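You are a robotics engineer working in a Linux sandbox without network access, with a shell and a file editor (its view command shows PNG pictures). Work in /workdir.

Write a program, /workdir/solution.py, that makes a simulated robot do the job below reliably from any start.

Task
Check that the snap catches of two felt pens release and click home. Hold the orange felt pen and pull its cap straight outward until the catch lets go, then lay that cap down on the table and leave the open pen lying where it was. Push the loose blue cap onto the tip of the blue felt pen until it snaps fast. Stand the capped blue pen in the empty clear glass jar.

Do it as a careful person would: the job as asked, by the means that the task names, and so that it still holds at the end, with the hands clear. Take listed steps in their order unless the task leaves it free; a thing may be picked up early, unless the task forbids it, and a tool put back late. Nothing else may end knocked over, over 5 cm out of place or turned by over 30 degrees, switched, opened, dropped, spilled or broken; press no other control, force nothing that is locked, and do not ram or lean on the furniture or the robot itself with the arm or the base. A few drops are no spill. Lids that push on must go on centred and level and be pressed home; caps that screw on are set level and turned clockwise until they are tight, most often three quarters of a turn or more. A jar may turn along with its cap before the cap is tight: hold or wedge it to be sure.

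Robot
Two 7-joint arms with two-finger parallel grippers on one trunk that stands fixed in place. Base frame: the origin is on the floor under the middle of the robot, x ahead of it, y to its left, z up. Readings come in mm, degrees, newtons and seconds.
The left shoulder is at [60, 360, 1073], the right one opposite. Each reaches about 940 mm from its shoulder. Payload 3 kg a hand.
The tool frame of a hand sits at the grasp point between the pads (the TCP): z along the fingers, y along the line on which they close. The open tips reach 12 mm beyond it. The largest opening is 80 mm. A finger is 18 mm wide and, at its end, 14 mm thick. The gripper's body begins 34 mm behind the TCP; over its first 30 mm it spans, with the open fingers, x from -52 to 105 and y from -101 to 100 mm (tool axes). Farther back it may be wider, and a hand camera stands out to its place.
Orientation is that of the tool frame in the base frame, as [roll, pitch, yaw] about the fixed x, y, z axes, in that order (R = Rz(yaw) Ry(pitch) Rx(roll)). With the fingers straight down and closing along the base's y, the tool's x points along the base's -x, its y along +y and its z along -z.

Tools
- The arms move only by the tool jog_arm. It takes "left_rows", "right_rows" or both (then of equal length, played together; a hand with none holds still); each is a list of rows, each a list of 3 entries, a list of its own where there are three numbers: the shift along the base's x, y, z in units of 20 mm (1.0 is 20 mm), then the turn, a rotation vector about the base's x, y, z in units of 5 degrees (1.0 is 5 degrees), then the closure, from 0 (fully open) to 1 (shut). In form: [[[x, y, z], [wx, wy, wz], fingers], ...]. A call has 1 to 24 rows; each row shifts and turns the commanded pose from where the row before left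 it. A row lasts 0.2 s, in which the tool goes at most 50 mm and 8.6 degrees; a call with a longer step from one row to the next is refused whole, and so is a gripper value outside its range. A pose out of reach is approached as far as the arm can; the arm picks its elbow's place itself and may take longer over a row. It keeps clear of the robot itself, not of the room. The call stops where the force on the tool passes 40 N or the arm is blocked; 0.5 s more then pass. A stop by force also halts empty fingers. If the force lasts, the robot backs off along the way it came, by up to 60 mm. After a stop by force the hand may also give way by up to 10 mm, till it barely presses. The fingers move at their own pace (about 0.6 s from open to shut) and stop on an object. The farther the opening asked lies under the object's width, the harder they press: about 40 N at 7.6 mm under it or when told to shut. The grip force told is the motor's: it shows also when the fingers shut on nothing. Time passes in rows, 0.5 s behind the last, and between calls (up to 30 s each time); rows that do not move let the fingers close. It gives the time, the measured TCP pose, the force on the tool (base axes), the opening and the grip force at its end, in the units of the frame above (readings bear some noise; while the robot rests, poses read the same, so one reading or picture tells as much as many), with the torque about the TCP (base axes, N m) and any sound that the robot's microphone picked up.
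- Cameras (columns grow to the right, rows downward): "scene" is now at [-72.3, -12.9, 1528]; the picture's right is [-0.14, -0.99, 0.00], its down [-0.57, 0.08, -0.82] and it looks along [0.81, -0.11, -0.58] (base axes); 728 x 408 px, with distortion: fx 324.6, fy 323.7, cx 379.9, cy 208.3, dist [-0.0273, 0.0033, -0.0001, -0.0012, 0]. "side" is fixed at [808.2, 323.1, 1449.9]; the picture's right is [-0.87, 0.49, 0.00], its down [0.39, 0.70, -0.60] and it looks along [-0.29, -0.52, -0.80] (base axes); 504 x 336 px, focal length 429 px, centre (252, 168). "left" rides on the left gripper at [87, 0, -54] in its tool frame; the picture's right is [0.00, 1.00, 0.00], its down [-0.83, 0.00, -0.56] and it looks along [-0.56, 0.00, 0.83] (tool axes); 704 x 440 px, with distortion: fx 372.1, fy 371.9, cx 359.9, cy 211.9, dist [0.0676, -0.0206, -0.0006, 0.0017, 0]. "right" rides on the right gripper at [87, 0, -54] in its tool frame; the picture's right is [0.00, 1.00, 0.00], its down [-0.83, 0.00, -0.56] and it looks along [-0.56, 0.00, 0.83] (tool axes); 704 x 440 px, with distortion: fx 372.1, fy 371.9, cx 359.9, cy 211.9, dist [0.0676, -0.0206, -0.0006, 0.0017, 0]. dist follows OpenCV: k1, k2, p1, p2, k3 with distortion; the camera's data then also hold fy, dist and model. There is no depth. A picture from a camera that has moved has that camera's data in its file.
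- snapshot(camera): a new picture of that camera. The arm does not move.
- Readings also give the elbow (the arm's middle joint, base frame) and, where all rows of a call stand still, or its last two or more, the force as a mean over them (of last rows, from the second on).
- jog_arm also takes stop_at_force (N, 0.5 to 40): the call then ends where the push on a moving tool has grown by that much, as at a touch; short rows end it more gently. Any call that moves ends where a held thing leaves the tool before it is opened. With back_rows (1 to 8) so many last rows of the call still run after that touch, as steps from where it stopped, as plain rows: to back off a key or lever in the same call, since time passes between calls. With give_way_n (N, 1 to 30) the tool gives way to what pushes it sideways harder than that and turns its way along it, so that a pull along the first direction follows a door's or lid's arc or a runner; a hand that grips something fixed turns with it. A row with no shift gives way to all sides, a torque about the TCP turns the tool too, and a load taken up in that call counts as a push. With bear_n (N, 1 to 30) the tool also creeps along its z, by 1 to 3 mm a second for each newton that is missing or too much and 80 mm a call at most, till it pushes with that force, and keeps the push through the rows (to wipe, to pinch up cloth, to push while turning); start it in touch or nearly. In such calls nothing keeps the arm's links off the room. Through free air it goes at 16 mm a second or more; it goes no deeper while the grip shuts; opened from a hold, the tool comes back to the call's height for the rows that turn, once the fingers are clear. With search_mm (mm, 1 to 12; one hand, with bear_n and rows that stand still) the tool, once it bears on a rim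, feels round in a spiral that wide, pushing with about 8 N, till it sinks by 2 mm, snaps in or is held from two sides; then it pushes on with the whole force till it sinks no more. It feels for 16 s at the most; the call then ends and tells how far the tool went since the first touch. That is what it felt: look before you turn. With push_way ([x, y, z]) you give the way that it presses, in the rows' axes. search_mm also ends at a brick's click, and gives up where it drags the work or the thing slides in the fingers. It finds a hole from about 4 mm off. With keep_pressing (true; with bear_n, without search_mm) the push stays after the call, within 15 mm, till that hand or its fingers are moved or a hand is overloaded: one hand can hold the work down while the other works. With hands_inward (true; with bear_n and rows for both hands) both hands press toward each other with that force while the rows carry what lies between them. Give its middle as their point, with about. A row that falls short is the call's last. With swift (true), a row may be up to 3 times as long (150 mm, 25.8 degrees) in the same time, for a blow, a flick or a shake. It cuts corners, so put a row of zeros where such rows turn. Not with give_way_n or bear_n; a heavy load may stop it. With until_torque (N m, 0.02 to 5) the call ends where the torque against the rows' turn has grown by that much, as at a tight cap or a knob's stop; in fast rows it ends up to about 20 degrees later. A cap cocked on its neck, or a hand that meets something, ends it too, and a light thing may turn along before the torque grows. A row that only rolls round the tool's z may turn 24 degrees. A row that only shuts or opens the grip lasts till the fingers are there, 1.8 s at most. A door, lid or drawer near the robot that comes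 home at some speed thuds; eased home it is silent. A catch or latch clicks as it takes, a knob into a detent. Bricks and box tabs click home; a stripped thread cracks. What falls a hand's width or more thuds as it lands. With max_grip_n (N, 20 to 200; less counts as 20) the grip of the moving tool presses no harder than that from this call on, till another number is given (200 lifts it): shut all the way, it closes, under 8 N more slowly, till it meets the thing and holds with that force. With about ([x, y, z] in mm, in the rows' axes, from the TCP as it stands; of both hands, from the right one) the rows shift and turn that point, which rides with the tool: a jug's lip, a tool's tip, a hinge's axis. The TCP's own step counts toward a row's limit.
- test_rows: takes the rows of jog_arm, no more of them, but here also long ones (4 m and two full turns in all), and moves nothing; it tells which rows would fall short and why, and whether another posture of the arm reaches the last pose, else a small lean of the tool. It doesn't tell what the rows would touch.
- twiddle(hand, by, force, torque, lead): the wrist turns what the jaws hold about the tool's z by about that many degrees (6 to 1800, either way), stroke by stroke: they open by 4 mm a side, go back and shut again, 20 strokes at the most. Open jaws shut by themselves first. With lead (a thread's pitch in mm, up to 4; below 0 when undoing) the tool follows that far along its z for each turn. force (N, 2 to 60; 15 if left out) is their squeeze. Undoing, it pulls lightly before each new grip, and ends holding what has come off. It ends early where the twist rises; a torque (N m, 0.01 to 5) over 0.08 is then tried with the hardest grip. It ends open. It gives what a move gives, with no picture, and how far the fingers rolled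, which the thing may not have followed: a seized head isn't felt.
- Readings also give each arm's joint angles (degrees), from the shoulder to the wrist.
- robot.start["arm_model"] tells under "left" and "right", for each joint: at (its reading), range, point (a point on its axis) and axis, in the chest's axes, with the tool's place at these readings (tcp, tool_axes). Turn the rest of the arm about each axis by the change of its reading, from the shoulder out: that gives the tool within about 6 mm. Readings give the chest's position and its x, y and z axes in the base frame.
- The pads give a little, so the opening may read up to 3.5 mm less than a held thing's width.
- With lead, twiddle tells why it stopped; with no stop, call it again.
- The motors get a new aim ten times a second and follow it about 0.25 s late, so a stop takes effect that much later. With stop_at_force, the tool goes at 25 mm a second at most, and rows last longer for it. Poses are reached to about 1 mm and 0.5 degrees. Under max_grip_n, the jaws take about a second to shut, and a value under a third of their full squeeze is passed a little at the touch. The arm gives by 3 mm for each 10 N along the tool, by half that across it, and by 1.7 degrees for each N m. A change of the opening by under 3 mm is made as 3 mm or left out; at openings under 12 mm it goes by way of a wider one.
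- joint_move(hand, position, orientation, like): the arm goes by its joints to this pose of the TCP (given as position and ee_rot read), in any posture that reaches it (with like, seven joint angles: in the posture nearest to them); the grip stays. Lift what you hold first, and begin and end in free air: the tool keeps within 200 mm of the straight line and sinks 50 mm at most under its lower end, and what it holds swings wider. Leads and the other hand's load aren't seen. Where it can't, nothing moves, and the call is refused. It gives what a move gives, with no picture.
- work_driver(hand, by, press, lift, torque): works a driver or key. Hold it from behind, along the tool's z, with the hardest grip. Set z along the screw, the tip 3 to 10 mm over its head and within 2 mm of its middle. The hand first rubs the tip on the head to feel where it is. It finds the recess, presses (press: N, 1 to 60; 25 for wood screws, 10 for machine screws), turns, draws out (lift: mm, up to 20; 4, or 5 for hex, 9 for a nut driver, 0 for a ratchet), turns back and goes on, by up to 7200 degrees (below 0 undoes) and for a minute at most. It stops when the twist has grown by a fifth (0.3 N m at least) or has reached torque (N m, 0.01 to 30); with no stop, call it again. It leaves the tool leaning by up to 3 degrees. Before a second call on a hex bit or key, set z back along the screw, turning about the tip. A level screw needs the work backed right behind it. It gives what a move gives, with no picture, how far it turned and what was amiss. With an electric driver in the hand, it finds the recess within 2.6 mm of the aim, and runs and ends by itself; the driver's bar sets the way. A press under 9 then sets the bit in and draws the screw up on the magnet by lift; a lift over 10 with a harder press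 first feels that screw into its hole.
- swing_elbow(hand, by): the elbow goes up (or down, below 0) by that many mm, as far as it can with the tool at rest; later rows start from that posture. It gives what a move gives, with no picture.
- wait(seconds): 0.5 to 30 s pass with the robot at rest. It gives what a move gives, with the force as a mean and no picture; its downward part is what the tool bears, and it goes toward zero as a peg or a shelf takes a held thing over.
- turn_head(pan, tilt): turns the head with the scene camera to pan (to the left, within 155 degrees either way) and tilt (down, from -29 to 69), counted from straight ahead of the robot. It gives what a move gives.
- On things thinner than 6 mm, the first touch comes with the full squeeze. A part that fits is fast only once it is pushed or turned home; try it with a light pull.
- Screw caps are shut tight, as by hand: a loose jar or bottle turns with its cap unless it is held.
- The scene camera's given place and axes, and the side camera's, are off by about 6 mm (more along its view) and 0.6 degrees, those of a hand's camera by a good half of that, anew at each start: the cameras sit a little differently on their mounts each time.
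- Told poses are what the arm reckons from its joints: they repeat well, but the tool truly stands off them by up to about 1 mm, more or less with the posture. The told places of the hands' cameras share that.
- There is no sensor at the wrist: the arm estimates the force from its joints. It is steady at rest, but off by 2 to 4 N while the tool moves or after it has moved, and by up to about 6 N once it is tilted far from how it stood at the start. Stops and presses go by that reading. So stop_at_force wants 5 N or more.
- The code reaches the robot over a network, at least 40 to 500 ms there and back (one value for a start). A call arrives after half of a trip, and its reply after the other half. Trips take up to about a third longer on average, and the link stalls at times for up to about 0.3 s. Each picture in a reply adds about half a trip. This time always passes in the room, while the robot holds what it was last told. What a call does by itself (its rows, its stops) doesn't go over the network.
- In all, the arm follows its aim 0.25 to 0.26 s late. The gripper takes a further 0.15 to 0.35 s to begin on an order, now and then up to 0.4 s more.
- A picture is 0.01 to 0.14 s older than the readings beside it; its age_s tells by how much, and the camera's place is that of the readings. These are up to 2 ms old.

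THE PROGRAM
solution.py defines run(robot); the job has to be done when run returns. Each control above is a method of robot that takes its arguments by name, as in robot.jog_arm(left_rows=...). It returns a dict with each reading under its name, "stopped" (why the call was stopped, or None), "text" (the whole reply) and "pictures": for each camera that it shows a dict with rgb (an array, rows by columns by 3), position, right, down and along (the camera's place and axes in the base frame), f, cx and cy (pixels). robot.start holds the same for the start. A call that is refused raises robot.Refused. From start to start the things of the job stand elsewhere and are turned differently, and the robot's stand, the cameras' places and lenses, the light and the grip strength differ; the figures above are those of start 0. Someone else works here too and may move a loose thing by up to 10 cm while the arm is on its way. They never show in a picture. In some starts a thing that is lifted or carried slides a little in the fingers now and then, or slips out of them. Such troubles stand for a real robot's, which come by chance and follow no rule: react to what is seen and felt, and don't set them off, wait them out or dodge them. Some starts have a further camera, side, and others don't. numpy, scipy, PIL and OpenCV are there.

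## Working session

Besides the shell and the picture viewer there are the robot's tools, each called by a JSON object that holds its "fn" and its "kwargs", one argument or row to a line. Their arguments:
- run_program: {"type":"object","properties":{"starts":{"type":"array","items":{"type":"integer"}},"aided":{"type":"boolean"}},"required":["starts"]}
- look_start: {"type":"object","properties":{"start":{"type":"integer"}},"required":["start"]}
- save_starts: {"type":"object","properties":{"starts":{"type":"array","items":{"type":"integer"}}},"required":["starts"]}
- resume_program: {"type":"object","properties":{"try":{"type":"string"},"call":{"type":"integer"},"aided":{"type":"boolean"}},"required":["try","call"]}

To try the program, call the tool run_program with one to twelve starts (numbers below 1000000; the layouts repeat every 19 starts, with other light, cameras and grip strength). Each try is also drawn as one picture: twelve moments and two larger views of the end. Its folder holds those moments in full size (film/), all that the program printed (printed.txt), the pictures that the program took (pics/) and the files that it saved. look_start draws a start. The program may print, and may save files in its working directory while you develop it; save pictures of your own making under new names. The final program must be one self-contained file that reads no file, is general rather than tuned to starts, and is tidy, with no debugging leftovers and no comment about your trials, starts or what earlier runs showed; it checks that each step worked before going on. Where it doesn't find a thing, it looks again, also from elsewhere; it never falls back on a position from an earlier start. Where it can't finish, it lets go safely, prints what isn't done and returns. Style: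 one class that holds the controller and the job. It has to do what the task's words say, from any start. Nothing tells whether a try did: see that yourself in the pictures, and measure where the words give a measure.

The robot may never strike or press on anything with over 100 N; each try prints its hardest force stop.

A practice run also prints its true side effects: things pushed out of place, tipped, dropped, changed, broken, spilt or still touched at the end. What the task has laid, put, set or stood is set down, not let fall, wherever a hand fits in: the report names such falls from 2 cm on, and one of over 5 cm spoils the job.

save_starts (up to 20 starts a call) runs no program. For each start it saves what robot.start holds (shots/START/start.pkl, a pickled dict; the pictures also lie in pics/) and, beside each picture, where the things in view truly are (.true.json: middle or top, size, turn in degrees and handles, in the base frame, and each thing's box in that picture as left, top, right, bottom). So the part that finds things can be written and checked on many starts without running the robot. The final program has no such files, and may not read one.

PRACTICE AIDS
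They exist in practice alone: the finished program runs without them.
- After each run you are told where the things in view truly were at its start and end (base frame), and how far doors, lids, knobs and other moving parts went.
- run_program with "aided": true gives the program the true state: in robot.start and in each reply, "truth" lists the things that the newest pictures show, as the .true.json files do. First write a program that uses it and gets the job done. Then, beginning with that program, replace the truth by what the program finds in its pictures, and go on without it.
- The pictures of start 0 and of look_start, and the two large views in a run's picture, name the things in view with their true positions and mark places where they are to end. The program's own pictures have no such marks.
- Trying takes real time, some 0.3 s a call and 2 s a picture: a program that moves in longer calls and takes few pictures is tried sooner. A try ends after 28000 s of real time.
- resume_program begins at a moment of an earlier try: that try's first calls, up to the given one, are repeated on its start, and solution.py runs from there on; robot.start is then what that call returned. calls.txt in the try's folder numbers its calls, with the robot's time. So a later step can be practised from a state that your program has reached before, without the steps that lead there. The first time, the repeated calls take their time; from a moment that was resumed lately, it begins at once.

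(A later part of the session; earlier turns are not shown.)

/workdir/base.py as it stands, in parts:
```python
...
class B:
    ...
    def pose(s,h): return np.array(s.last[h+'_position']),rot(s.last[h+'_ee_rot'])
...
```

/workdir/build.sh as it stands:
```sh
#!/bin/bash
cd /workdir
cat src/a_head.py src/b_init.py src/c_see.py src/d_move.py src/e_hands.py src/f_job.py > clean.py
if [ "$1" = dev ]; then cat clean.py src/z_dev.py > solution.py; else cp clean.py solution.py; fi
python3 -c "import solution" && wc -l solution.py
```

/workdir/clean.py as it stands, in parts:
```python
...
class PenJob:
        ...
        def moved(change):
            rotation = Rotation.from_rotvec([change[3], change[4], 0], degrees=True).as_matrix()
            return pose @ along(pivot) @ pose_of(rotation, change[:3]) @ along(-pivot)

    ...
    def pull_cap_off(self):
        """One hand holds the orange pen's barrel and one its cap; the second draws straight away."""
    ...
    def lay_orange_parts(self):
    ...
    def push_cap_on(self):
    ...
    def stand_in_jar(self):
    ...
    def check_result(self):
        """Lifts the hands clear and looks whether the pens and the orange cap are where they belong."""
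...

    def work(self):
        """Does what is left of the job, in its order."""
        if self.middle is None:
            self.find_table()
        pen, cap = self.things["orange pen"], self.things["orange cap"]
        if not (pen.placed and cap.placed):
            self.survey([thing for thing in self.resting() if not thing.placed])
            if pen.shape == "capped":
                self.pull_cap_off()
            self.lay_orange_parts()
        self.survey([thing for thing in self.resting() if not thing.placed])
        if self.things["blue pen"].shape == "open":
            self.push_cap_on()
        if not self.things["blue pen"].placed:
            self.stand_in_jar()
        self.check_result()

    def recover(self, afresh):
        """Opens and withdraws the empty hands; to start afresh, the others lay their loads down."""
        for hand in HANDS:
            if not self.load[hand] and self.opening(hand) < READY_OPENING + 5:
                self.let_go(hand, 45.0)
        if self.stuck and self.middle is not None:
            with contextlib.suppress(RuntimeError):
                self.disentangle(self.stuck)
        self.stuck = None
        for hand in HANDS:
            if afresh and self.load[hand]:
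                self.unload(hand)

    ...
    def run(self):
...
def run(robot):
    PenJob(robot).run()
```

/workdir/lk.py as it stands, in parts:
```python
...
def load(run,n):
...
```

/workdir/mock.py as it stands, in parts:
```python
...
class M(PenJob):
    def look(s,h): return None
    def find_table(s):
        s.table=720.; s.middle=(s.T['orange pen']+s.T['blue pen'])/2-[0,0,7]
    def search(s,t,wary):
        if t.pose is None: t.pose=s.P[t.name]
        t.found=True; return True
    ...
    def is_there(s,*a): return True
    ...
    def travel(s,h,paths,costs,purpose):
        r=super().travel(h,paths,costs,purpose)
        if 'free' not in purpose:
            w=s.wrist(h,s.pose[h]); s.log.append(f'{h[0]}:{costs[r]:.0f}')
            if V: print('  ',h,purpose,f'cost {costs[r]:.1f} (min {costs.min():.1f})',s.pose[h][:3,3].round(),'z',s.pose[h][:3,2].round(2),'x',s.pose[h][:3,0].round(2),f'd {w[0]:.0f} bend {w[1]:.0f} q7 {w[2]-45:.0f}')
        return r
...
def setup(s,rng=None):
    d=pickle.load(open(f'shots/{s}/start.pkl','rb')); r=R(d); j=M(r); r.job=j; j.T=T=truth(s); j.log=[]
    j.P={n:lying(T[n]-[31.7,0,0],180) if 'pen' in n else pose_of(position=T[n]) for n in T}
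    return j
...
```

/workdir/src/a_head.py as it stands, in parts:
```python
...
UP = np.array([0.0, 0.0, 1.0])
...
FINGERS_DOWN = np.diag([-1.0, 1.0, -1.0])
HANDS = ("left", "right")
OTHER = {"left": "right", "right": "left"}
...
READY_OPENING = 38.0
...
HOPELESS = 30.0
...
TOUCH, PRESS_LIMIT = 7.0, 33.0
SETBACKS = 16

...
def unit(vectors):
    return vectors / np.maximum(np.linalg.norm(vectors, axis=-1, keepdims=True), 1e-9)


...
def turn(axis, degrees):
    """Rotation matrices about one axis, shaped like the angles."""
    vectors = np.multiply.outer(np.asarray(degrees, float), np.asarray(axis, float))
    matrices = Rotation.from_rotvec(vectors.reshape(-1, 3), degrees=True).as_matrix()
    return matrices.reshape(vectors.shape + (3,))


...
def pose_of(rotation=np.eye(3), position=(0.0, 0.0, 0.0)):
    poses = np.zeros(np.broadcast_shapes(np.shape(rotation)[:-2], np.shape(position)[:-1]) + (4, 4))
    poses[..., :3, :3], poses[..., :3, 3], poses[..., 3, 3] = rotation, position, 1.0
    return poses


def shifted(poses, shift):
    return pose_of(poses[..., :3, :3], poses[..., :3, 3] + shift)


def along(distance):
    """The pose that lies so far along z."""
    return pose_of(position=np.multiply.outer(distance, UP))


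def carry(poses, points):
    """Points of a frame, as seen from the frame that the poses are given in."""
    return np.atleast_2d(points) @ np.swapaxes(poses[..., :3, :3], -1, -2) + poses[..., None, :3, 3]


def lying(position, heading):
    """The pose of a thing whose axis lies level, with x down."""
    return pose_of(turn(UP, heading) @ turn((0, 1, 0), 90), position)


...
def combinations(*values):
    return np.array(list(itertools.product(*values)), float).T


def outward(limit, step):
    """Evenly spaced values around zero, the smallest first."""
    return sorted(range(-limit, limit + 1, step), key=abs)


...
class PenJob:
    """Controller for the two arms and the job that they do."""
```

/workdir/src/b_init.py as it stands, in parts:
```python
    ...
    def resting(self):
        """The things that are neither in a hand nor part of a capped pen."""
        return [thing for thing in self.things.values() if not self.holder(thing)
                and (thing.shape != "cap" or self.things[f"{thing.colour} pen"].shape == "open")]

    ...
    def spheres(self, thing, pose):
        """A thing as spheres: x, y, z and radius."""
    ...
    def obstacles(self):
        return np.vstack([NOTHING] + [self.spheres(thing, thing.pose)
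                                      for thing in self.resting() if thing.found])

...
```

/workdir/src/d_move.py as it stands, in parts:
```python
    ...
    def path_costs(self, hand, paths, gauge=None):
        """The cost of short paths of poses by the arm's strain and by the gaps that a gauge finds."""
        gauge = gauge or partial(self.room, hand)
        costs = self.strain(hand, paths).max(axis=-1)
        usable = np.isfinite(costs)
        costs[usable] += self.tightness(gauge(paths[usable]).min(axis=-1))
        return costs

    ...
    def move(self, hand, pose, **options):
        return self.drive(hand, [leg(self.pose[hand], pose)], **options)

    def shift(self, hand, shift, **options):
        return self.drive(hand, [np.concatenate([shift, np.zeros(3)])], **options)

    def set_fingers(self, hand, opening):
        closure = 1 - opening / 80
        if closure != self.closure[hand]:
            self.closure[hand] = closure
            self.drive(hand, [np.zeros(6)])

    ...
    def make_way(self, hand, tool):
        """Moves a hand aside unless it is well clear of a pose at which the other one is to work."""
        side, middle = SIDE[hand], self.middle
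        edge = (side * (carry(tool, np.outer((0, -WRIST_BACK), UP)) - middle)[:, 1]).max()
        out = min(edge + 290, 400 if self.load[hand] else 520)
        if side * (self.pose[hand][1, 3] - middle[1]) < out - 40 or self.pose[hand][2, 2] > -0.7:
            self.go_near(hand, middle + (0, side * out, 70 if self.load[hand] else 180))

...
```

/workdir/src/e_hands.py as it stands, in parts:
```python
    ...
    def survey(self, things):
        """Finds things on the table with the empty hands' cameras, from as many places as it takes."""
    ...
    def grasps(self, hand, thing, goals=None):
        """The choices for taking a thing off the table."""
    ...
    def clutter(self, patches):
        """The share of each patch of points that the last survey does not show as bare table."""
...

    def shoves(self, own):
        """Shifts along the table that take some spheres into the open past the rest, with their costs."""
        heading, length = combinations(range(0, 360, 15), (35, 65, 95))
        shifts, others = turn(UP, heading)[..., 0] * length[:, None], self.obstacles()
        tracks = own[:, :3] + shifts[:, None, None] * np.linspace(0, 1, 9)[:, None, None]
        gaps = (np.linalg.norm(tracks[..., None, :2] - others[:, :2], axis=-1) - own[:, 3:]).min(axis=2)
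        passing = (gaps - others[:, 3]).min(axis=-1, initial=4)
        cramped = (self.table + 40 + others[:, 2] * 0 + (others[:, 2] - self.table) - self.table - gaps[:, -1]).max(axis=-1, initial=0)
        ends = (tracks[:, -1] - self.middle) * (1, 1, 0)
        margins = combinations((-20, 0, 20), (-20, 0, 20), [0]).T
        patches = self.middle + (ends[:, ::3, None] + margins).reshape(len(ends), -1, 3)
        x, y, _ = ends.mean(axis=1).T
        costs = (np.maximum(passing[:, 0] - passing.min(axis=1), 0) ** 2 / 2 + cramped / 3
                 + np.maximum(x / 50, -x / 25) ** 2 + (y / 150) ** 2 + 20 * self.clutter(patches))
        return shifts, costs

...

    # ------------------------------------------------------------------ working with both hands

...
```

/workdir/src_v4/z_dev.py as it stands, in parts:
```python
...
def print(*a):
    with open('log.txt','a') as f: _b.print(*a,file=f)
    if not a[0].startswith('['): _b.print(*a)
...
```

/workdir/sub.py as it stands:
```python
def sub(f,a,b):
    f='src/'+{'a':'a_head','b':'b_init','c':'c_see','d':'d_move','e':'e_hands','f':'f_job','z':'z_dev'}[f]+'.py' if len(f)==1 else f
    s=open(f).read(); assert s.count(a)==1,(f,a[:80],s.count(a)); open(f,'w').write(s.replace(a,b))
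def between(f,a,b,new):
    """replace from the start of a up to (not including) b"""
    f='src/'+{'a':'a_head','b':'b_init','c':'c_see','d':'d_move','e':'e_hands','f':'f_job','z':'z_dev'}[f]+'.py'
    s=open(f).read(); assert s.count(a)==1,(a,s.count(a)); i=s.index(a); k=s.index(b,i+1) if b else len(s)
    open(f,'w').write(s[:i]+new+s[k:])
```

```bash
cd /workdir; cat > ed4.py <<'E'
from sub import *
between('e','    def shoves(','    # ------------------------------------------------------------------ working with both hands','''    def shoves(self, spheres):
        """The best shifts along the table that take some spheres out into the open, with their costs."""
        heading, length = combinations(range(0, 360, 15), (35, 65, 95))
        shifts, others = turn(UP, heading)[..., 0] * length[:, None], self.obstacles()
        tracks = spheres[:, :3] + shifts[:, None, None] * np.linspace(0, 1, 9)[:, None, None]
        gaps = (np.linalg.norm(tracks[..., None, :2] - others[:, :2], axis=-1) - spheres[:, 3:]).min(axis=2)
        passing = (gaps - others[:, 3]).min(axis=-1, initial=4)
        cramping = (40 + others[:, 2] - self.table - gaps[:, -1]).max(axis=-1, initial=0)
        ends = (tracks[:, -1] - self.middle) * (1, 1, 0)
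        patches = self.middle + ends[:, ::3, None] + combinations(outward(20, 20), outward(20, 20), [0]).T
        x, y, _ = ends.mean(axis=1).T
        costs = ((passing[:, 0] - passing.min(axis=1)) ** 2 / 2 + cramping / 3 + (y / 150) ** 2
                 + np.maximum(x / 50, -x / 25) ** 2 + 20 * self.clutter(patches.reshape(len(ends), -1, 3)))
        best = np.argsort(costs)[:30]
        return shifts[best], costs[best]

    def nudge(self, thing):
        """Pushes a thing that the open fingers can't get round along the table, with a shut hand."""
        spheres, thing.found = self.spheres(thing, thing.pose), False
        shifts, costs = self.shoves(spheres)
        index, aside, yaw, lean = combinations(range(len(shifts)), (0, -6, 6), range(0, 360, 90), (0, -25, 25))
        shifts, costs = shifts[index.astype(int)], costs[index.astype(int)] + np.abs(aside) / 3 + np.abs(lean) / 12
        ways, centre = unit(shifts), spheres[:, :3].mean(axis=0)
        starts = centre + ways * (((spheres[:, :3] - centre) @ ways.T).min(axis=0)[:, None] - 30)
        starts += aside[:, None] * np.cross(UP, ways)
        starts[:, 2] = self.table + 16 + 2.5 * (lean != 0)
        tools = pose_of(turn(UP, np.degrees(np.arctan2(ways[:, 1], ways[:, 0])) + yaw)
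                        @ turn((0, 1, 0), lean) @ FINGERS_DOWN, starts)
        paths = shifted(tools[:, None], np.array([(60 * UP + 0 * shifts)] + [share * (shifts + 10 * ways) for share in np.linspace(0, 1, 5)]).swapaxes(0, 1))
        totals = {hand: costs + self.path_costs(hand, paths, partial(self.room, hand, opening=0.0))
                  for hand in HANDS if not self.load[hand]}
        hand = min(totals, key=lambda each: totals[each].min())
        self.make_way(OTHER[hand], paths[np.argmin(totals[hand]), 0])
        self.set_fingers(hand, 0.0)
        path, expected = paths[self.travel(hand, paths, totals[hand], f"to push the {thing.name}")], thing.pose
        self.is_there(self.look(hand), thing)
        path, thing.found = shifted(path, (thing.pose - expected)[:3, 3] * (1, 1, 0)), False
        self.move(hand, path[0])
        self.move(hand, path[1], pace=4, stop_at_force=TOUCH)
        self.shift(hand, (path[-1] - path[1])[:3, 3], pace=4, stop_at_force=TOUCH + 2)
        self.shift(hand, 60 * UP - 15 * unit((path[-1] - path[1])[:3, 3]), pace=10)
        self.set_fingers(hand, READY_OPENING)

''')
between('f','    def work(self):','    def recover(','''    def take_stock(self, colour):
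        """Finds what is still to be handled, and frees things of a colour that no hand can take."""
        for _ in range(4):
            wanted = [thing for thing in self.resting() if not thing.placed]
            self.survey(wanted)
            for thing in wanted:
                if (thing.colour == colour and thing.found
                        and min(self.grasps(hand, thing)[2].min() for hand in HANDS) >= HOPELESS):
                    self.dead_ends = []
                    self.nudge(thing)
                    break
            else:
                return

    def work(self):
        """Does what is left of the job, in its order."""
        if self.middle is None:
            self.find_table()
        pen, cap = self.things["orange pen"], self.things["orange cap"]
        if not (pen.placed and cap.placed):
            self.take_stock("orange")
            if pen.shape == "capped":
                self.pull_cap_off()
            self.lay_orange_parts()
        self.take_stock("blue")
        if self.things["blue pen"].shape == "open":
            self.push_cap_on()
        if not self.things["blue pen"].placed:
            self.stand_in_jar()
        self.check_result()

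''')
E
python3 ed4.py; ./build.sh dev; cat > acc.py <<'E'
from mock import *
for s in range(19):
    j=setup(s); j.find_table()
    for n,t in j.things.items():
        if n!='orange cap': j.search(t,0)
    print(s,{n:[round(float(j.grasps(h,j.things[n])[2].min()),1) for h in HANDS] for n in ('orange pen','blue pen','blue cap')})
E
python3 acc.py
```

```text
1559 solution.py
0 {'orange pen': [1.6, 4.3], 'blue pen': [20.3, 6.3], 'blue cap': [3.7, 2.0]}
1 {'orange pen': [7.9, 13.3], 'blue pen': [18.8, 1.8], 'blue cap': [2.6, 1.9]}
2 {'orange pen': [2.4, 5.3], 'blue pen': [5.7, 2.5], 'blue cap': [2.5, 2.0]}
3 {'orange pen': [1.6, 6.6], 'blue pen': [inf, 1.8], 'blue cap': [3.6, 1.9]}
4 {'orange pen': [1.6, 6.6], 'blue pen': [inf, 1.8], 'blue cap': [3.6, 1.9]}
5 {'orange pen': [1.6, 11.9], 'blue pen': [18.9, 1.8], 'blue cap': [2.6, 1.9]}
6 {'orange pen': [1.6, 11.7], 'blue pen': [18.8, 1.8], 'blue cap': [2.7, 1.9]}
7 {'orange pen': [1.6, 11.9], 'blue pen': [18.9, 8.3], 'blue cap': [3.6, 2.9]}
8 {'orange pen': [4.7, 8.7], 'blue pen': [12.3, 1.8], 'blue cap': [3.5, 1.9]}
9 {'orange pen': [1.6, 7.4], 'blue pen': [12.3, 1.8], 'blue cap': [2.5, 1.9]}
10 {'orange pen': [10.3, 17.0], 'blue pen': [6.7, 1.8], 'blue cap': [2.1, 1.9]}
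11 {'orange pen': [2.4, 17.8], 'blue pen': [12.3, 1.8], 'blue cap': [4.7, 2.0]}
12 {'orange pen': [1.6, 4.3], 'blue pen': [20.3, 1.8], 'blue cap': [3.9, 1.9]}
13 {'orange pen': [5.4, 9.1], 'blue pen': [12.3, 1.8], 'blue cap': [2.5, 1.9]}
14 {'orange pen': [1.6, 11.9], 'blue pen': [18.9, 1.8], 'blue cap': [2.6, 1.9]}
15 {'orange pen': [1.6, 6.5], 'blue pen': [inf, 1.8], 'blue cap': [inf, 2.7]}
16 {'orange pen': [1.6, 11.7], 'blue pen': [19.9, 1.8], 'blue cap': [10.3, 2.7]}
17 {'orange pen': [1.6, 7.5], 'blue pen': [12.3, 1.8], 'blue cap': [2.5, 1.9]}
18 {'orange pen': [1.9, 13.8], 'blue pen': [6.7, 1.8], 'blue cap': [2.1, 1.9]}
```

```bash
cd /workdir; cat > mock2.py <<'E'
# random landings of a slipped blue part, idealised pushes
from mock import *
import mock, io, contextlib as cl
class M2(M):
    def search(s,t,wary):
        if t.name in s.P and not t.found: t.pose=s.P[t.name] if t.pose is None or t.name in s.moved else t.pose; s.moved.discard(t.name)
        t.found=True; return True
    def clutter(s,p): return np.zeros(len(p))
    def free_spots(s,*a): return PenJob.free_spots(s,*a)
    def nudge(s,t):
        s.log.append('NUDGE'); s.nud=t; p=t.pose
        try: return super().nudge(t)
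        finally: s.nud=None
    def shift(s,h,d,**k):
        if getattr(s,'nud',None) and k.get('pace')==4:
            t=s.nud; s.P[t.name]=shifted(t.pose,d-unit(d)*10); s.moved.add(t.name); s.log.append(f'{h[0]}{d[:2].round()}')
        return super().shift(h,d,**k)
def scenario(seed):
    rng=np.random.default_rng(seed); s=int(rng.integers(19)); j=setup(s); j.__class__=M2; j.moved=set(); j.find_table()
    T=j.things; op,oc=T['orange pen'],T['orange cap']; op.shape='open'
    for n in ('orange pen','jar','blue pen','blue cap'): j.search(T[n],0)
    j.home=op.pose; P,c=j.free_spots(oc,carry(j.home,-32*UP)[0])
    for i in np.argsort(c+rng.uniform(0,2,len(c))):
        sp=j.spheres(oc,P[i]); o=j.obstacles()
        if (np.linalg.norm(sp[:,None,:2]-o[:,:2],axis=-1)-o[:,3]).min()>50: break
    oc.pose,oc.found,oc.placed,op.placed=P[i],True,True,True
    t=T['blue cap' if rng.random()<.65 else 'blue pen']; t.found=False; o=j.obstacles()
    while True:
        c=j.middle+[rng.uniform(-70,110),rng.uniform(-250,280),7.5]
        p=lying(c,rng.uniform(0,360))@along(-19.5 if t.shape=='cap' else 32.)
        sp=j.spheres(t,p); g=(np.linalg.norm(sp[:,None,:2]-o[:,:2],axis=-1)-o[:,3]-sp[:,3:]).min()
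        if 0<g<LIM and np.linalg.norm(c[:2]-T['jar'].pose[:2,3])>40: break
    t.pose=j.P[t.name]=p; t.found=True
    return j,s,t,g
LIM=float(sys.argv[3]) if len(sys.argv)>3 else 40
if __name__=='__main__':
    mock.V='v' in sys.argv
    for seed in range(int(sys.argv[1]),int(sys.argv[2])):
        j,s,t,g=scenario(seed); c=carry(t.pose,19.5*UP if t.shape=='cap' else -32*UP)[0]; ax=t.pose[:2,2].round(1); t0=time.time(); out=io.StringIO()
        with cl.redirect_stdout(sys.stdout if mock.V else out): j.run()
        L=out.getvalue().strip().split('\n')
        print(seed,'L',s,t.name,c[:2].round(),ax,f'gap {g:.0f}','OK' if 'is done' in L[-1] else 'FAIL',' '.join(j.log[:16]),f'cpu {time.time()-t0:.0f}',list(dict.fromkeys(x[9:] for x in L[:-1]))[:3],flush=True)
E
sed -i 's/^SETBACKS = 16/SETBACKS = 16/' src/a_head.py; (timeout 550 python3 mock2.py 0 30 > o1.txt 2>&1 &  timeout 550 python3 mock2.py 30 60 > o2.txt 2>&1; wait); cat o1.txt o2.txt | cut -c1-260
```

```text
0 L 16 blue pen [803. 123.] [-1.   0.2] gap 1 OK r:4 r:3 l:6 l:5 l:3 r:2 r:0 cpu 2 []
1 L 8 blue cap [ 757. -141.] [ 0.9 -0.5] gap 11 OK r:11 r:10 l:10 l:9 l:8 r:5 HANDOVER l:3 r:2 r:0 cpu 3 []
2 L 15 blue pen [759.  38.] [-0.9  0.4] gap 27 OK r:4 r:3 l:10 l:10 l:3 r:2 r:0 cpu 2 []
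3 L 15 blue cap [ 777. -245.] [0.9 0.4] gap 28 OK r:2 r:2 PASS r:4 l:3 l:3 r:12 r:12 l:3 r:1 HANDOVER l:3 r:2 r:0 cpu 4 []
4 L 13 blue pen [764.  81.] [-0.6  0.8] gap 10 FAIL NUDGE l:37 l[ 72. -19.] NUDGE NUDGE NUDGE NUDGE NUDGE NUDGE NUDGE NUDGE NUDGE NUDGE NUDGE NUDGE NUDGE cpu 5 ['the left hand found no way to push the blue pen.']
5 L 12 blue cap [639. 129.] [0.9 0.4] gap 13 OK NUDGE l:6 l[101.  27.] l:10 l:10 r:2 r:2 r:3 l:1 HANDOVER r:6 l:5 l:2 cpu 4 []
6 L 8 blue cap [726.  78.] [1.  0.1] gap 22 FAIL NUDGE l:30 l[-101.   27.] NUDGE l:19 l[32. 32.] NUDGE l:21 l[-45.   0.] NUDGE l:21 l[45.  0.] NUDGE l:21 l[-45.   0.] NUDGE cpu 53 ['the blue cap was not found.']
7 L 17 blue cap [644.  45.] [-0.7 -0.7] gap 16 OK l:9 l:8 r:2 r:2 r:3 l:1 HANDOVER r:10 l:8 l:3 cpu 3 []
8 L 13 blue pen [636. -41.] [-0.5 -0.9] gap 9 OK l:5 l:4 r:5 r:5 r:3 l:1 l:0 cpu 2 []
9 L 8 blue cap [608. 192.] [-0.8  0.5] gap 25 OK l:14 l:13 r:2 r:2 r:4 l:2 HANDOVER r:4 l:2 l:0 cpu 3 []
10 L 14 blue cap [ 785. -123.] [-1.   0.1] gap 14 OK NUDGE r:8 r[-101.   27.] l:10 l:9 r:2 r:2 r:3 l:1 HANDOVER r:11 l:8 l:3 cpu 3 []
11 L 2 blue cap [281. 115.] [-0.8 -0.6] gap 7 OK NUDGE r:13 r[ 43. -12.] l:16 l:15 r:3 r:2 r:4 l:2 HANDOVER r:5 l:2 l:0 cpu 4 []
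12 L 11 blue cap [763. 113.] [-0.8  0.6] gap 21 OK l:14 l:13 r:2 r:2 r:3 l:1 HANDOVER r:4 l:2 l:0 cpu 3 []
13 L 17 blue pen [716. 223.] [-0.8  0.6] gap 18 OK r:2 r:2 l:2 l:2 l:3 r:1 r:0 cpu 2 []
14 L 2 blue pen [261. -69.] [-0.2 -1. ] gap 26 OK l:3 l:3 r:3 r:2 r:5 l:1 l:0 cpu 2 []
15 L 17 blue pen [707. 244.] [-0.3 -1. ] gap 3 OK r:2 r:2 l:3 l:3 l:2 r:1 r:0 cpu 2 []
16 L 10 blue pen [772.  96.] [0.9 0.3] gap 5 FAIL r:3 r:3 l:10 l:9 cpu 31 ['the left hand found no way to meet the other.', 'the left hand found no way to set the blue pen down.']
17 L 14 blue cap [663. 198.] [-1.  0.] gap 9 OK l:9 l:8 r:2 r:2 r:3 l:2 HANDOVER r:11 l:8 l:3 cpu 3 []
18 L 16 blue pen [800.  12.] [1.  0.2] gap 11 OK r:4 r:3 l:24 l:23 l:4 r:2 r:0 cpu 2 []
19 L 11 blue pen [775. 212.] [ 0.8 -0.6] gap 40 OK r:2 r:2 l:3 l:3 l:2 r:1 r:0 cpu 2 []
20 L 16 blue cap [794. 228.] [ 0.9 -0.4] gap 38 OK l:16 l:16 r:2 r:2 r:4 l:2 HANDOVER r:4 l:2 l:0 cpu 3 []
21 L 5 blue cap [801. 159.] [-0.8  0.6] gap 11 FAIL NUDGE l:15 l[-27. 101.] NUDGE l:5 l[-32.  32.] NUDGE l:4 l[-45.   0.] NUDGE l:4 l[ 43. -12.] NUDGE l:4 l[-43.  12.] NUDGE cpu 38 ['the blue cap was not found.']
22 L 14 blue cap [820. 117.] [-0.9 -0.4] gap 34 OK l:19 l:18 r:2 r:2 r:3 l:1 HANDOVER r:11 l:8 l:3 cpu 3 []
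23 L 0 blue pen [616. 131.] [0.9 0.4] gap 19 OK r:2 r:2 l:6 l:5 l:2 r:1 r:0 cpu 2 []
24 L 7 blue cap [677. -72.] [-0.9 -0.3] gap 38 OK l:10 l:9 r:6 r:5 r:4 l:2 HANDOVER r:5 l:4 l:1 cpu 3 []
25 L 9 blue pen [740. 252.] [0.2 1. ] gap 14 OK r:4 r:4 l:2 l:2 l:3 r:1 r:1 cpu 2 []
26 L 16 blue pen [817. 113.] [-1.  -0.1] gap 22 OK r:4 r:3 l:6 l:5 l:3 r:2 r:0 cpu 2 []
27 L 0 blue pen [ 633. -198.] [0.7 0.7] gap 25 OK l:5 l:5 r:3 r:3 r:1 l:1 l:1 cpu 2 []
28 L 12 blue pen [ 697. -142.] [-0.7  0.7] gap 10 OK r:26 r:26 l:5 l:5 r:3 l:1 l:1 cpu 2 []
29 L 17 blue cap [607.  56.] [-0.1  1. ] gap 32 OK l:13 l:12 r:2 r:2 r:3 l:1 HANDOVER r:10 l:8 l:3 cpu 3 []
30 L 2 blue cap [ 288. -101.] [ 0.3 -0.9] gap 20 OK l:13 l:12 r:3 r:2 r:4 l:1 HANDOVER r:5 l:2 l:0 cpu 3 []
31 L 10 blue cap [ 723. -136.] [-0.7 -0.7] gap 13 FAIL NUDGE r:3 r[-65. -38.] NUDGE r:3 r[45.  0.] NUDGE r:3 r[-45.   0.] NUDGE r:3 r[45.  0.] NUDGE r:3 r[-45.   0.] NUDGE cpu 42 ['the blue cap was not found.']
32 L 16 blue pen [703.  84.] [0.9 0.4] gap 31 OK r:4 r:3 l:6 l:6 l:3 r:2 r:0 cpu 2 []
33 L 16 blue pen [760. 261.] [-0.6  0.8] gap 40 OK r:4 r:3 l:3 l:3 l:3 r:2 r:0 cpu 2 []
34 L 1 blue cap [ 692. -178.] [-0.7  0.7] gap 2 OK NUDGE r:11 r[101. -27.] r:2 r:2 PASS r:2 l:3 l:3 r:10 r:9 l:3 r:1 HANDOVER l:19 r:16 cpu 4 []
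35 L 1 blue cap [ 817. -139.] [-0.8 -0.6] gap 15 OK NUDGE r:7 r[-74.  74.] r:2 r:2 PASS r:2 l:3 l:3 r:14 r:13 l:3 r:1 HANDOVER l:19 r:16 cpu 4 []
36 L 7 blue cap [667.  50.] [-0.7 -0.7] gap 20 OK l:8 l:7 r:6 r:5 r:5 l:3 HANDOVER r:5 l:4 l:1 cpu 3 []
37 L 3 blue cap [653.  52.] [-0.4 -0.9] gap 21 OK r:2 r:2 l:33 l:32 r:4 l:1 PASS r:2 l:3 l:3 HANDOVER l:3 r:2 r:0 cpu 4 []
38 L 4 blue cap [673. 181.] [1. 0.] gap 9 OK NUDGE l:6 l[65. 38.] l:12 l:12 r:2 r:2 r:3 l:2 HANDOVER r:16 l:13 l:9 cpu 4 []
39 L 18 blue pen [682. 317.] [-0.9  0.5] gap 26 OK r:4 r:4 l:4 l:3 l:4 r:2 r:1 cpu 2 []
40 L 10 blue cap [737. -92.] [-0.4  0.9] gap 0 OK NUDGE r:14 r[ 53. -53.] r:8 r:7 l:6 l:5 l:3 r:2 HANDOVER l:4 r:4 r:2 cpu 4 []
41 L 12 blue pen [ 712. -199.] [-0.3  1. ] gap 37 OK l:5 l:5 r:3 r:3 r:1 l:1 l:1 cpu 2 []
42 L 1 blue cap [ 721. -186.] [-0.8  0.5] gap 13 OK NUDGE r:9 r[101. -27.] r:2 r:2 PASS r:2 l:3 l:3 r:10 r:9 l:3 r:1 HANDOVER l:19 r:16 cpu 4 []
43 L 9 blue cap [726. 241.] [-0.6 -0.8] gap 11 OK l:7 l:6 r:2 r:2 r:3 l:1 HANDOVER r:4 l:3 l:0 cpu 3 []
44 L 12 blue cap [624.  -7.] [1. 0.] gap 27 OK NUDGE l:10 l[-43. -12.] l:7 l:7 r:2 r:2 r:3 l:1 HANDOVER r:6 l:5 l:2 cpu 4 []
45 L 17 blue pen [ 760. -162.] [ 0.9 -0.4] gap 7 OK r:2 r:2 l:13 l:13 l:3 r:1 r:0 cpu 3 ['the left hand found no way to meet the other.']
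46 L 9 blue cap [732.  78.] [ 1.  -0.1] gap 3 OK NUDGE l:30 l[-52. -91.] l:11 l:11 r:2 r:2 r:3 l:2 HANDOVER r:4 l:3 l:0 cpu 4 []
47 L 1 blue pen [658. -86.] [0. 1.] gap 26 OK l:3 l:3 r:3 r:3 r:1 l:1 l:0 cpu 2 []
48 L 2 blue cap [ 334. -167.] [-1.   0.1] gap 1 OK NUDGE r:18 r[105.   0.] l:11 l:10 r:3 r:2 r:4 l:1 HANDOVER r:5 l:2 l:0 cpu 5 []
49 L 0 blue cap [602.  18.] [-0.8  0.7] gap 31 OK l:10 l:9 r:5 r:4 r:3 l:2 HANDOVER r:5 l:4 l:2 cpu 3 []
50 L 14 blue cap [795.  16.] [ 0.9 -0.4] gap 12 OK r:2 r:2 l:44 l:44 r:14 l:8 HANDOVER r:11 l:8 l:3 cpu 3 []
51 L 7 blue cap [780.  83.] [1.  0.2] gap 18 OK l:24 l:24 r:6 r:5 r:11 l:6 HANDOVER r:5 l:4 l:1 cpu 3 []
52 L 18 blue cap [682.  98.] [ 0.8 -0.6] gap 10 OK NUDGE l:18 l[ -27. -101.] NUDGE l:2 l[  0. -45.] r:7 r:7 l:6 l:5 l:3 r:2 HANDOVER l:6 r:4 r:1 cpu 5 []
53 L 14 blue cap [785. -71.] [-1.  -0.2] gap 24 OK l:18 l:17 r:2 r:2 r:3 l:1 HANDOVER r:11 l:8 l:3 cpu 3 []
54 L 5 blue pen [ 756. -127.] [-1. -0.] gap 36 OK l:4 l:3 r:3 r:3 r:3 l:1 l:1 cpu 1 []
55 L 18 blue cap [667. -66.] [-0.5  0.9] gap 7 OK r:8 r:8 l:6 l:5 l:3 r:2 HANDOVER l:6 r:4 r:2 cpu 3 []
56 L 6 blue cap [ 820. -109.] [-0.5 -0.8] gap 32 FAIL NUDGE r:19 r[ 53. -53.] NUDGE r:19 r[39. 22.] NUDGE NUDGE NUDGE NUDGE NUDGE NUDGE NUDGE NUDGE NUDGE NUDGE cpu 3 ['the left hand found no way to push the blue cap.']
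57 L 1 blue pen [709. -41.] [1.  0.3] gap 19 OK l:3 l:3 r:3 r:3 r:1 l:1 l:0 cpu 2 []
58 L 9 blue cap [683. 177.] [ 0.8 -0.6] gap 5 FAIL NUDGE l:14 l[-45.   0.] NUDGE l:14 l[45.  0.] NUDGE l:14 l[-45.   0.] NUDGE l:14 l[45.  0.] NUDGE l:14 l[-45.   0.] NUDGE cpu 45 ['the blue cap was not found.']
59 L 14 blue cap [790. 119.] [0.6 0.8] gap 14 OK NUDGE l:14 l[ 27. 101.] l:20 l:20 r:2 r:2 r:4 l:2 HANDOVER r:11 l:8 l:3 cpu 3 []
```

```bash
cd /workdir; timeout 200 python3 mock2.py 6 7 40 v | head -30 | cut -c1-200; timeout 200 python3 mock2.py 16 17 40 v | head -30| cut -c1-200; python3 mock.py 13 51 v | cut -c1-200
```

```text
   left to push the blue cap cost 29.8 (min 29.8) [771.  73. 798.] z [-0.11 -0.41 -0.91] x [ 0.23  0.88 -0.42] d 679 bend 71 q7 -98
   left to push the blue cap cost 19.0 (min 19.0) [606.  74. 796.] z [-0. -0. -1.] x [-0.71  0.71  0.  ] d 533 bend 69 q7 -17
   left to push the blue cap cost 20.9 (min 20.9) [705. 122. 796.] z [ 0. -0. -1.] x [-0.  1. -0.] d 603 bend 70 q7 -70
   left to push the blue cap cost 20.7 (min 20.7) [580. 122. 796.] z [-0.  0. -1.] x [-0.  1.  0.] d 489 bend 68 q7 -65
Setback: the blue cap was not found.
   left to push the blue cap cost 20.9 (min 20.9) [705. 122. 796.] z [ 0.  0. -1.] x [-0.  1.  0.] d 603 bend 70 q7 -70
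   left to push the blue cap cost 20.7 (min 20.7) [580. 122. 796.] z [-0. -0. -1.] x [-0.  1.  0.] d 489 bend 68 q7 -65
   left to push the blue cap cost 20.9 (min 20.9) [705. 122. 796.] z [ 0. -0. -1.] x [-0.  1. -0.] d 603 bend 70 q7 -70
   left to push the blue cap cost 20.7 (min 20.7) [580. 122. 796.] z [ 0.  0. -1.] x [-0.  1.  0.] d 489 bend 68 q7 -65
Setback: the blue cap was not found.
   left to push the blue cap cost 20.9 (min 20.9) [705. 122. 796.] z [ 0. -0. -1.] x [-0.  1. -0.] d 603 bend 70 q7 -70
   left to push the blue cap cost 20.7 (min 20.7) [580. 122. 796.] z [ 0. -0. -1.] x [-0.  1. -0.] d 489 bend 68 q7 -65
   left to push the blue cap cost 20.9 (min 20.9) [705. 122. 796.] z [ 0. -0. -1.] x [-0.  1. -0.] d 603 bend 70 q7 -70
   left to push the blue cap cost 20.7 (min 20.7) [580. 122. 796.] z [-0. -0. -1.] x [-0.  1.  0.] d 489 bend 68 q7 -65
Setback: the blue cap was not found.
   left to push the blue cap cost 20.9 (min 20.9) [705. 122. 796.] z [-0.  0. -1.] x [-0.  1.  0.] d 603 bend 70 q7 -70
   left to push the blue cap cost 20.7 (min 20.7) [580. 122. 796.] z [-0. -0. -1.] x [-0.  1.  0.] d 489 bend 68 q7 -65
   left to push the blue cap cost 20.9 (min 20.9) [705. 122. 796.] z [-0.  0. -1.] x [-0.  1.  0.] d 603 bend 70 q7 -70
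   left to push the blue cap cost 20.7 (min 20.7) [580. 122. 796.] z [ 0. -0. -1.] x [-0.  1. -0.] d 489 bend 68 q7 -65
Setback: the blue cap was not found.
   left to push the blue cap cost 20.9 (min 20.9) [705. 122. 796.] z [-0.  0. -1.] x [-0.  1.  0.] d 603 bend 70 q7 -70
   left to push the blue cap cost 20.7 (min 20.7) [580. 122. 796.] z [-0.  0. -1.] x [-0.  1.  0.] d 489 bend 68 q7 -65
   left to push the blue cap cost 20.9 (min 20.9) [705. 122. 796.] z [-0. -0. -1.] x [-0.  1.  0.] d 603 bend 70 q7 -70
   left to push the blue cap cost 20.7 (min 20.7) [580. 122. 796.] z [ 0. -0. -1.] x [-0.  1. -0.] d 489 bend 68 q7 -65
Setback: the blue cap was not found.
   left to push the blue cap cost 20.9 (min 20.9) [705. 122. 796.] z [-0.  0. -1.] x [-0.  1.  0.] d 603 bend 70 q7 -70
   left to push the blue cap cost 20.7 (min 20.7) [580. 122. 796.] z [-0. -0. -1.] x [-0.  1.  0.] d 489 bend 68 q7 -65
   left to push the blue cap cost 20.9 (min 20.9) [705. 122. 796.] z [-0. -0. -1.] x [-0.  1.  0.] d 603 bend 70 q7 -70
   left to push the blue cap cost 20.7 (min 20.7) [580. 122. 796.] z [-0.  0. -1.] x [-0.  1.  0.] d 489 bend 68 q7 -65
Setback: the blue cap was not found.
   right to the blue cap cost 3.3 (min 3.3) [616. -39. 844.] z [ 0.33  0.09 -0.94] x [-0.91 -0.24 -0.34] d 495 bend 50 q7 20
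   right to the blue cap cost 3.1 (min 3.1) [634. -34. 792.] z [ 0.33  0.09 -0.94] x [-0.91 -0.24 -0.34] d 522 bend 45 q7 20
   left to the blue pen cost 9.9 (min 9.9) [773.  96. 834.] z [ 0.16  0.05 -0.98] x [0.94 0.31 0.17] d 647 bend 65 q7 -137
   left to the blue pen cost 8.9 (min 8.9) [782.  99. 780.] z [ 0.16  0.05 -0.98] x [0.94 0.31 0.17] d 661 bend 60 q7 -137
Setback: the left hand found no way to meet the other.
Setback: the left hand found no way to meet the other.
Setback: the left hand found no way to meet the other.
Setback: the left hand found no way to set the blue pen down.
Setback: the left hand found no way to meet the other.
Setback: the left hand found no way to meet the other.
Setback: the left hand found no way to set the blue pen down.
Setback: the left hand found no way to meet the other.
Setback: the left hand found no way to meet the other.
Setback: the left hand found no way to set the blue pen down.
Setback: the left hand found no way to meet the other.
Setback: the left hand found no way to meet the other.
Setback: the left hand found no way to set the blue pen down.
Setback: the left hand found no way to meet the other.
Setback: the left hand found no way to meet the other.
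Setback: the left hand found no way to set the blue pen down.
Not done: snapping the blue cap on; standing the blue pen in the jar.
16 L 10 blue pen [772.  96.] [0.9 0.3] gap 5 FAIL r:3 r:3 l:10 l:9 cpu 31 []
   left to the orange pen cost 5.5 (min 5.5) [616. 146. 830.] z [ 0.34  0.   -0.94] x [-0.94  0.   -0.34] d 453 bend 49 q7 29
   left to the orange pen cost 5.4 (min 5.4) [635. 146. 778.] z [ 0.34 -0.   -0.94] x [-0.94 -0.   -0.34] d 481 bend 44 q7 29
   left to meet the other cost 11.2 (min 11.2) [680. -23. 864.] z [ 0.15 -0.9  -0.41] x [-0.68 -0.39  0.62] d 559 bend 52 q7 27
   right to the other's orange pen cost 7.1 (min 7.1) [660. -92. 912.] z [-0.03  0.91 -0.42] x [-0.74  0.27  0.61] d 528 bend 75 q7 26
   right to set the orange cap down cost 3.2 (min 3.2) [607.  27. 781.] z [ 0.17  0.3  -0.94] x [-0.47 -0.81 -0.34] d 537 bend 46 q7 -34
   left to set the orange pen down cost 1.5 (min 1.5) [650. 146. 781.] z [ 0.34  0.   -0.94] x [-0.94  0.   -0.34] d 494 bend 44 q7 28
   left to the blue cap cost 3.2 (min 3.2) [641. -46. 844.] z [ 0.09 -0.33 -0.94] x [-0.24  0.91 -0.34] d 574 bend 57 q7 -51
   left to the blue cap cost 2.7 (min 2.7) [646. -64. 792.] z [ 0.09 -0.33 -0.94] x [-0.24  0.91 -0.34] d 595 bend 52 q7 -51
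   right to the blue pen cost 1.8 (min 1.8) [ 688. -150.  834.] z [ 0. -0. -1.] x [-1. -0.  0.] d 576 bend 73 q7 18
   right to the blue pen cost 1.8 (min 1.8) [ 688. -150.  779.] z [ 0.  0. -1.] x [-1.  0.  0.] d 581 bend 68 q7 18
   right to meet the other cost 2.8 (min 2.8) [692. -46. 821.] z [-0.25  0.76 -0.61] x [-0.43  0.47  0.77] d 625 bend 80 q7 53
   left to the other's blue pen cost 1.2 (min 1.2) [628.  29. 929.] z [ 0.23 -0.73 -0.64] x [ 0.62  0.62 -0.48] d 475 bend 48 q7 -129
   left to set the blue pen down cost 0.2 (min 0.2) [704.  42. 959.] z [ 0.34 -0.   -0.94] x [-0.94  0.   -0.34] d 574 bend 64 q7 32
The job is done.
13 l:6 l:5 l:11 r:7 r:3 l:2 l:3 l:3 r:2 r:2 r:3 l:1 l:0 sim 133s calls 71 cpu 4s
   left to the orange pen cost 5.5 (min 5.5) [616. 147. 830.] z [ 0.34 -0.   -0.94] x [-0.94 -0.   -0.34] d 452 bend 49 q7 29
   left to the orange pen cost 5.4 (min 5.4) [635. 147. 778.] z [ 0.34 -0.   -0.94] x [-0.94 -0.   -0.34] d 481 bend 44 q7 29
   left to meet the other cost 11.2 (min 11.2) [670. -30. 868.] z [ 0.17 -0.9  -0.4 ] x [-0.73 -0.38  0.56] d 550 bend 50 q7 23
   right to the other's orange pen cost 7.1 (min 7.1) [645. -99. 914.] z [ 0.02  0.91 -0.42] x [-0.79  0.28  0.55] d 503 bend 72 q7 22
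   right to set the orange cap down cost 3.2 (min 3.2) [607.  28. 781.] z [ 0.17  0.3  -0.94] x [-0.47 -0.81 -0.34] d 537 bend 46 q7 -34
   left to set the orange pen down cost 1.5 (min 1.5) [650. 147. 781.] z [ 0.34 -0.   -0.94] x [-0.94 -0.   -0.34] d 494 bend 44 q7 28
   left to the blue cap cost 3.2 (min 3.2) [641. -46. 844.] z [ 0.09 -0.33 -0.94] x [-0.24  0.91 -0.34] d 574 bend 57 q7 -51
   left to the blue cap cost 2.7 (min 2.7) [646. -64. 792.] z [ 0.09 -0.33 -0.94] x [-0.24  0.91 -0.34] d 594 bend 52 q7 -51
   right to the blue pen cost 1.8 (min 1.8) [ 688. -150.  834.] z [-0.  0. -1.] x [-1. -0.  0.] d 575 bend 73 q7 18
   right to the blue pen cost 1.8 (min 1.8) [ 688. -150.  779.] z [-0.  0. -1.] x [-1.  0.  0.] d 581 bend 68 q7 18
   right to meet the other cost 2.7 (min 2.7) [681. -60. 814.] z [-0.3   0.77 -0.57] x [-0.41  0.43  0.8 ] d 624 bend 84 q7 51
   left to the other's blue pen cost 1.1 (min 1.1) [619.   9. 927.] z [ 0.23 -0.7  -0.68] x [ 0.58  0.66 -0.48] d 476 bend 46 q7 -122
   left to set the blue pen down cost 0.2 (min 0.2) [704.  42. 959.] z [ 0.34 -0.   -0.94] x [-0.94 -0.   -0.34] d 574 bend 64 q7 32
The job is done.
51 l:6 l:5 l:11 r:7 r:3 l:1 l:3 l:3 r:2 r:2 r:3 l:1 l:0 sim 132s calls 70 cpu 4sTraceback (most recent call last):
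  File "/workdir/mock2.py", line 42, in <module>
    print(seed,'L',s,t.name,c[:2].round(),ax,f'gap {g:.0f}','OK' if 'is done' in L[-1] else 'FAIL',' '.join(j.log[:16]),f'cpu {time.time()-t0:.0f}',list(dict.fromkeys(x[9:] for x in L[:-1]))[:3],flush=True)
    ~~~~~^^^^^^^^^^^^^^^^^^^^^^^^^^^^^^^^^^^^^^^^^^^^^^^^^^^^^^^^^^^^^^^^^^^^^^^^^^^^^^^^^^^^^^^^^^^^^^^^^^^^^^^^^^^^^^^^^^^^^^^^^^^^^^^^^^^^^^^^^^^^^^^^^^^^^^^^^^^^^^^^^^^^^^^^^^^^^^^^^^^^^^^^^^^^^^^^^^^^^
BrokenPipeError: [Errno 32] Broken pipe
Exception ignored on flushing sys.stdout:
BrokenPipeError: [Errno 32] Broken pipe
```

```bash
cd /workdir; grep -n -B8 -A12 "no way to a free" runs/019_start51/log.txt | cut -c1-220; grep -n "def regrip" -A20 src/e_hands.py
```

```text
21-[  40.0 #31 cpu    6]    travel right to the orange pen cost 6.7 (min 6.7) [614. -76. 920.] z [ 0.12  0.93 -0.36] x [ 0.32 -0.38 -0.87] d 461 bend 64 q7 -127 q [ -46   54   69  123   56   22 -153]
22-[  40.0 #32 cpu    7]    inspect left orange pen sup 0.80 change [ 0.2 -0.  -0.1  0.1  0.1  0.2] at [639.4 -19.2 844.7] ax [-0.34  0.04  0.94]
23-[  40.0 #33 cpu    7]    sight right [-0.8 -1.6  1.9  0.   0.5 -0. ] at [638.3 -20.8 846.5] ax [-0.33  0.04  0.94]
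24-[  42.4 #35 cpu    7]    sight right [-0.9 -0.9  2.3  0.   0.5 -0. ] at [637.8 -20.6 847.1] ax [-0.33  0.04  0.94]
25-[  49.0 #39 cpu    7]    seized right 14.9 35.4 off [ 0.  -0.8  0.1 -0.4  0.  -0.3]
26-[  49.0 #40 cpu    7]    stopped None heard pop
27-[  53.0 #40 cpu    7]    shift 40.0 [2.4, 1.6, 2.1] [1.3, -2.4, 4.0]
28-[  54.1 #41 cpu    7] >> put_down right
29:Setback: the left hand found no way to a free place.
30-[  54.1 #41 cpu    8] >> recover
31-[  54.1 #41 cpu    8] >> disentangle left
32-[  71.7 #60 cpu    8] >> survey
33-[  71.7 #60 cpu    8] >> put_down right
34-[  75.0 #62 cpu    9]    travel left to a free place cost 0.0 (min 0.0) [671. 277. 788.] z [-0. -0. -1.] x [-1.   -0.01  0.  ] d 535 bend 68 q7 8 q [  5  37   3 111  -3  32  10]
35-[  79.0 #64 cpu    9]    travel right to set the orange cap down cost 3.7 (min 3.7) [603. -13. 783.] z [ 0.35 -0.   -0.94] x [0.94 0.   0.35] d 515 bend 48 q7 -136 q [  59   43  -24  116   13   10 -150]
36-[  79.0 #65 cpu    9]    inspect right orange cap sup 0.94 change [ 0.4 -0.   0.9 -0.   0.9  0.1] at [610.2 -13.2 773.4] ax [-1.    0.   -0.02]
37-[  80.3 #66 cpu    9] >> lower right
38-[  82.3 #68 cpu    9]    stopped stopped in row 10 (right hand): the force on the tool changed by as much as was asked; the commanded pose now lies on the row's line, as far along as the tool got heard None
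39-[  85.0 #68 cpu    9]    let go right [601.9 -12.8 738.6] [-0.3, -1.1, 1.3] [628.7 -12.7 728.7]
40-[  87.9 #71 cpu    9]    there True orange cap at [610.2 -16.4 728.1] ax [-1. -0. -0.] table 719.8
41-[  87.9 #71 cpu    9] >> put_down left
387:    def regrip(self, pen, takers, goals=None):
388-        """Gives a pen a new hold in one of some hands, by way of the table if there is room on it."""
389-        hand, plans = self.holder(pen), []
390-        poses, costs = self.free_spots(pen, self.middle)
391-        easiest = np.argsort(costs + self.strain(hand, poses @ pen.hold))[:700]
392-        poses, costs = poses[easiest], costs[easiest]
393-        for taker in takers:
394-            holds, _, hold_costs = self.choices(taker, pen, ["barrel"], [0], goals)
395-            best = np.argsort(hold_costs)[:16]
396-            paths = (poses[:, None] @ holds[best])[:, :, None]
397-            totals = (self.path_costs(taker, paths) + hold_costs[best]).min(axis=1)
398-            spots = poses, costs + totals - min(totals.min(), HOPELESS)
399-            if self.can_place(hand, pen.hold, spots):
400-                plans.append((totals.min(), taker, spots))
401-        if not plans:
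402-            return self.hand_over(pen, "barrel", goals)
403-        _, taker, spots = min(plans, key=lambda plan: plan[0])
404-        self.put_down(hand, spots)
405-        return self.pick(taker, pen, goals)
406-
407-    def unload(self, hand):
```

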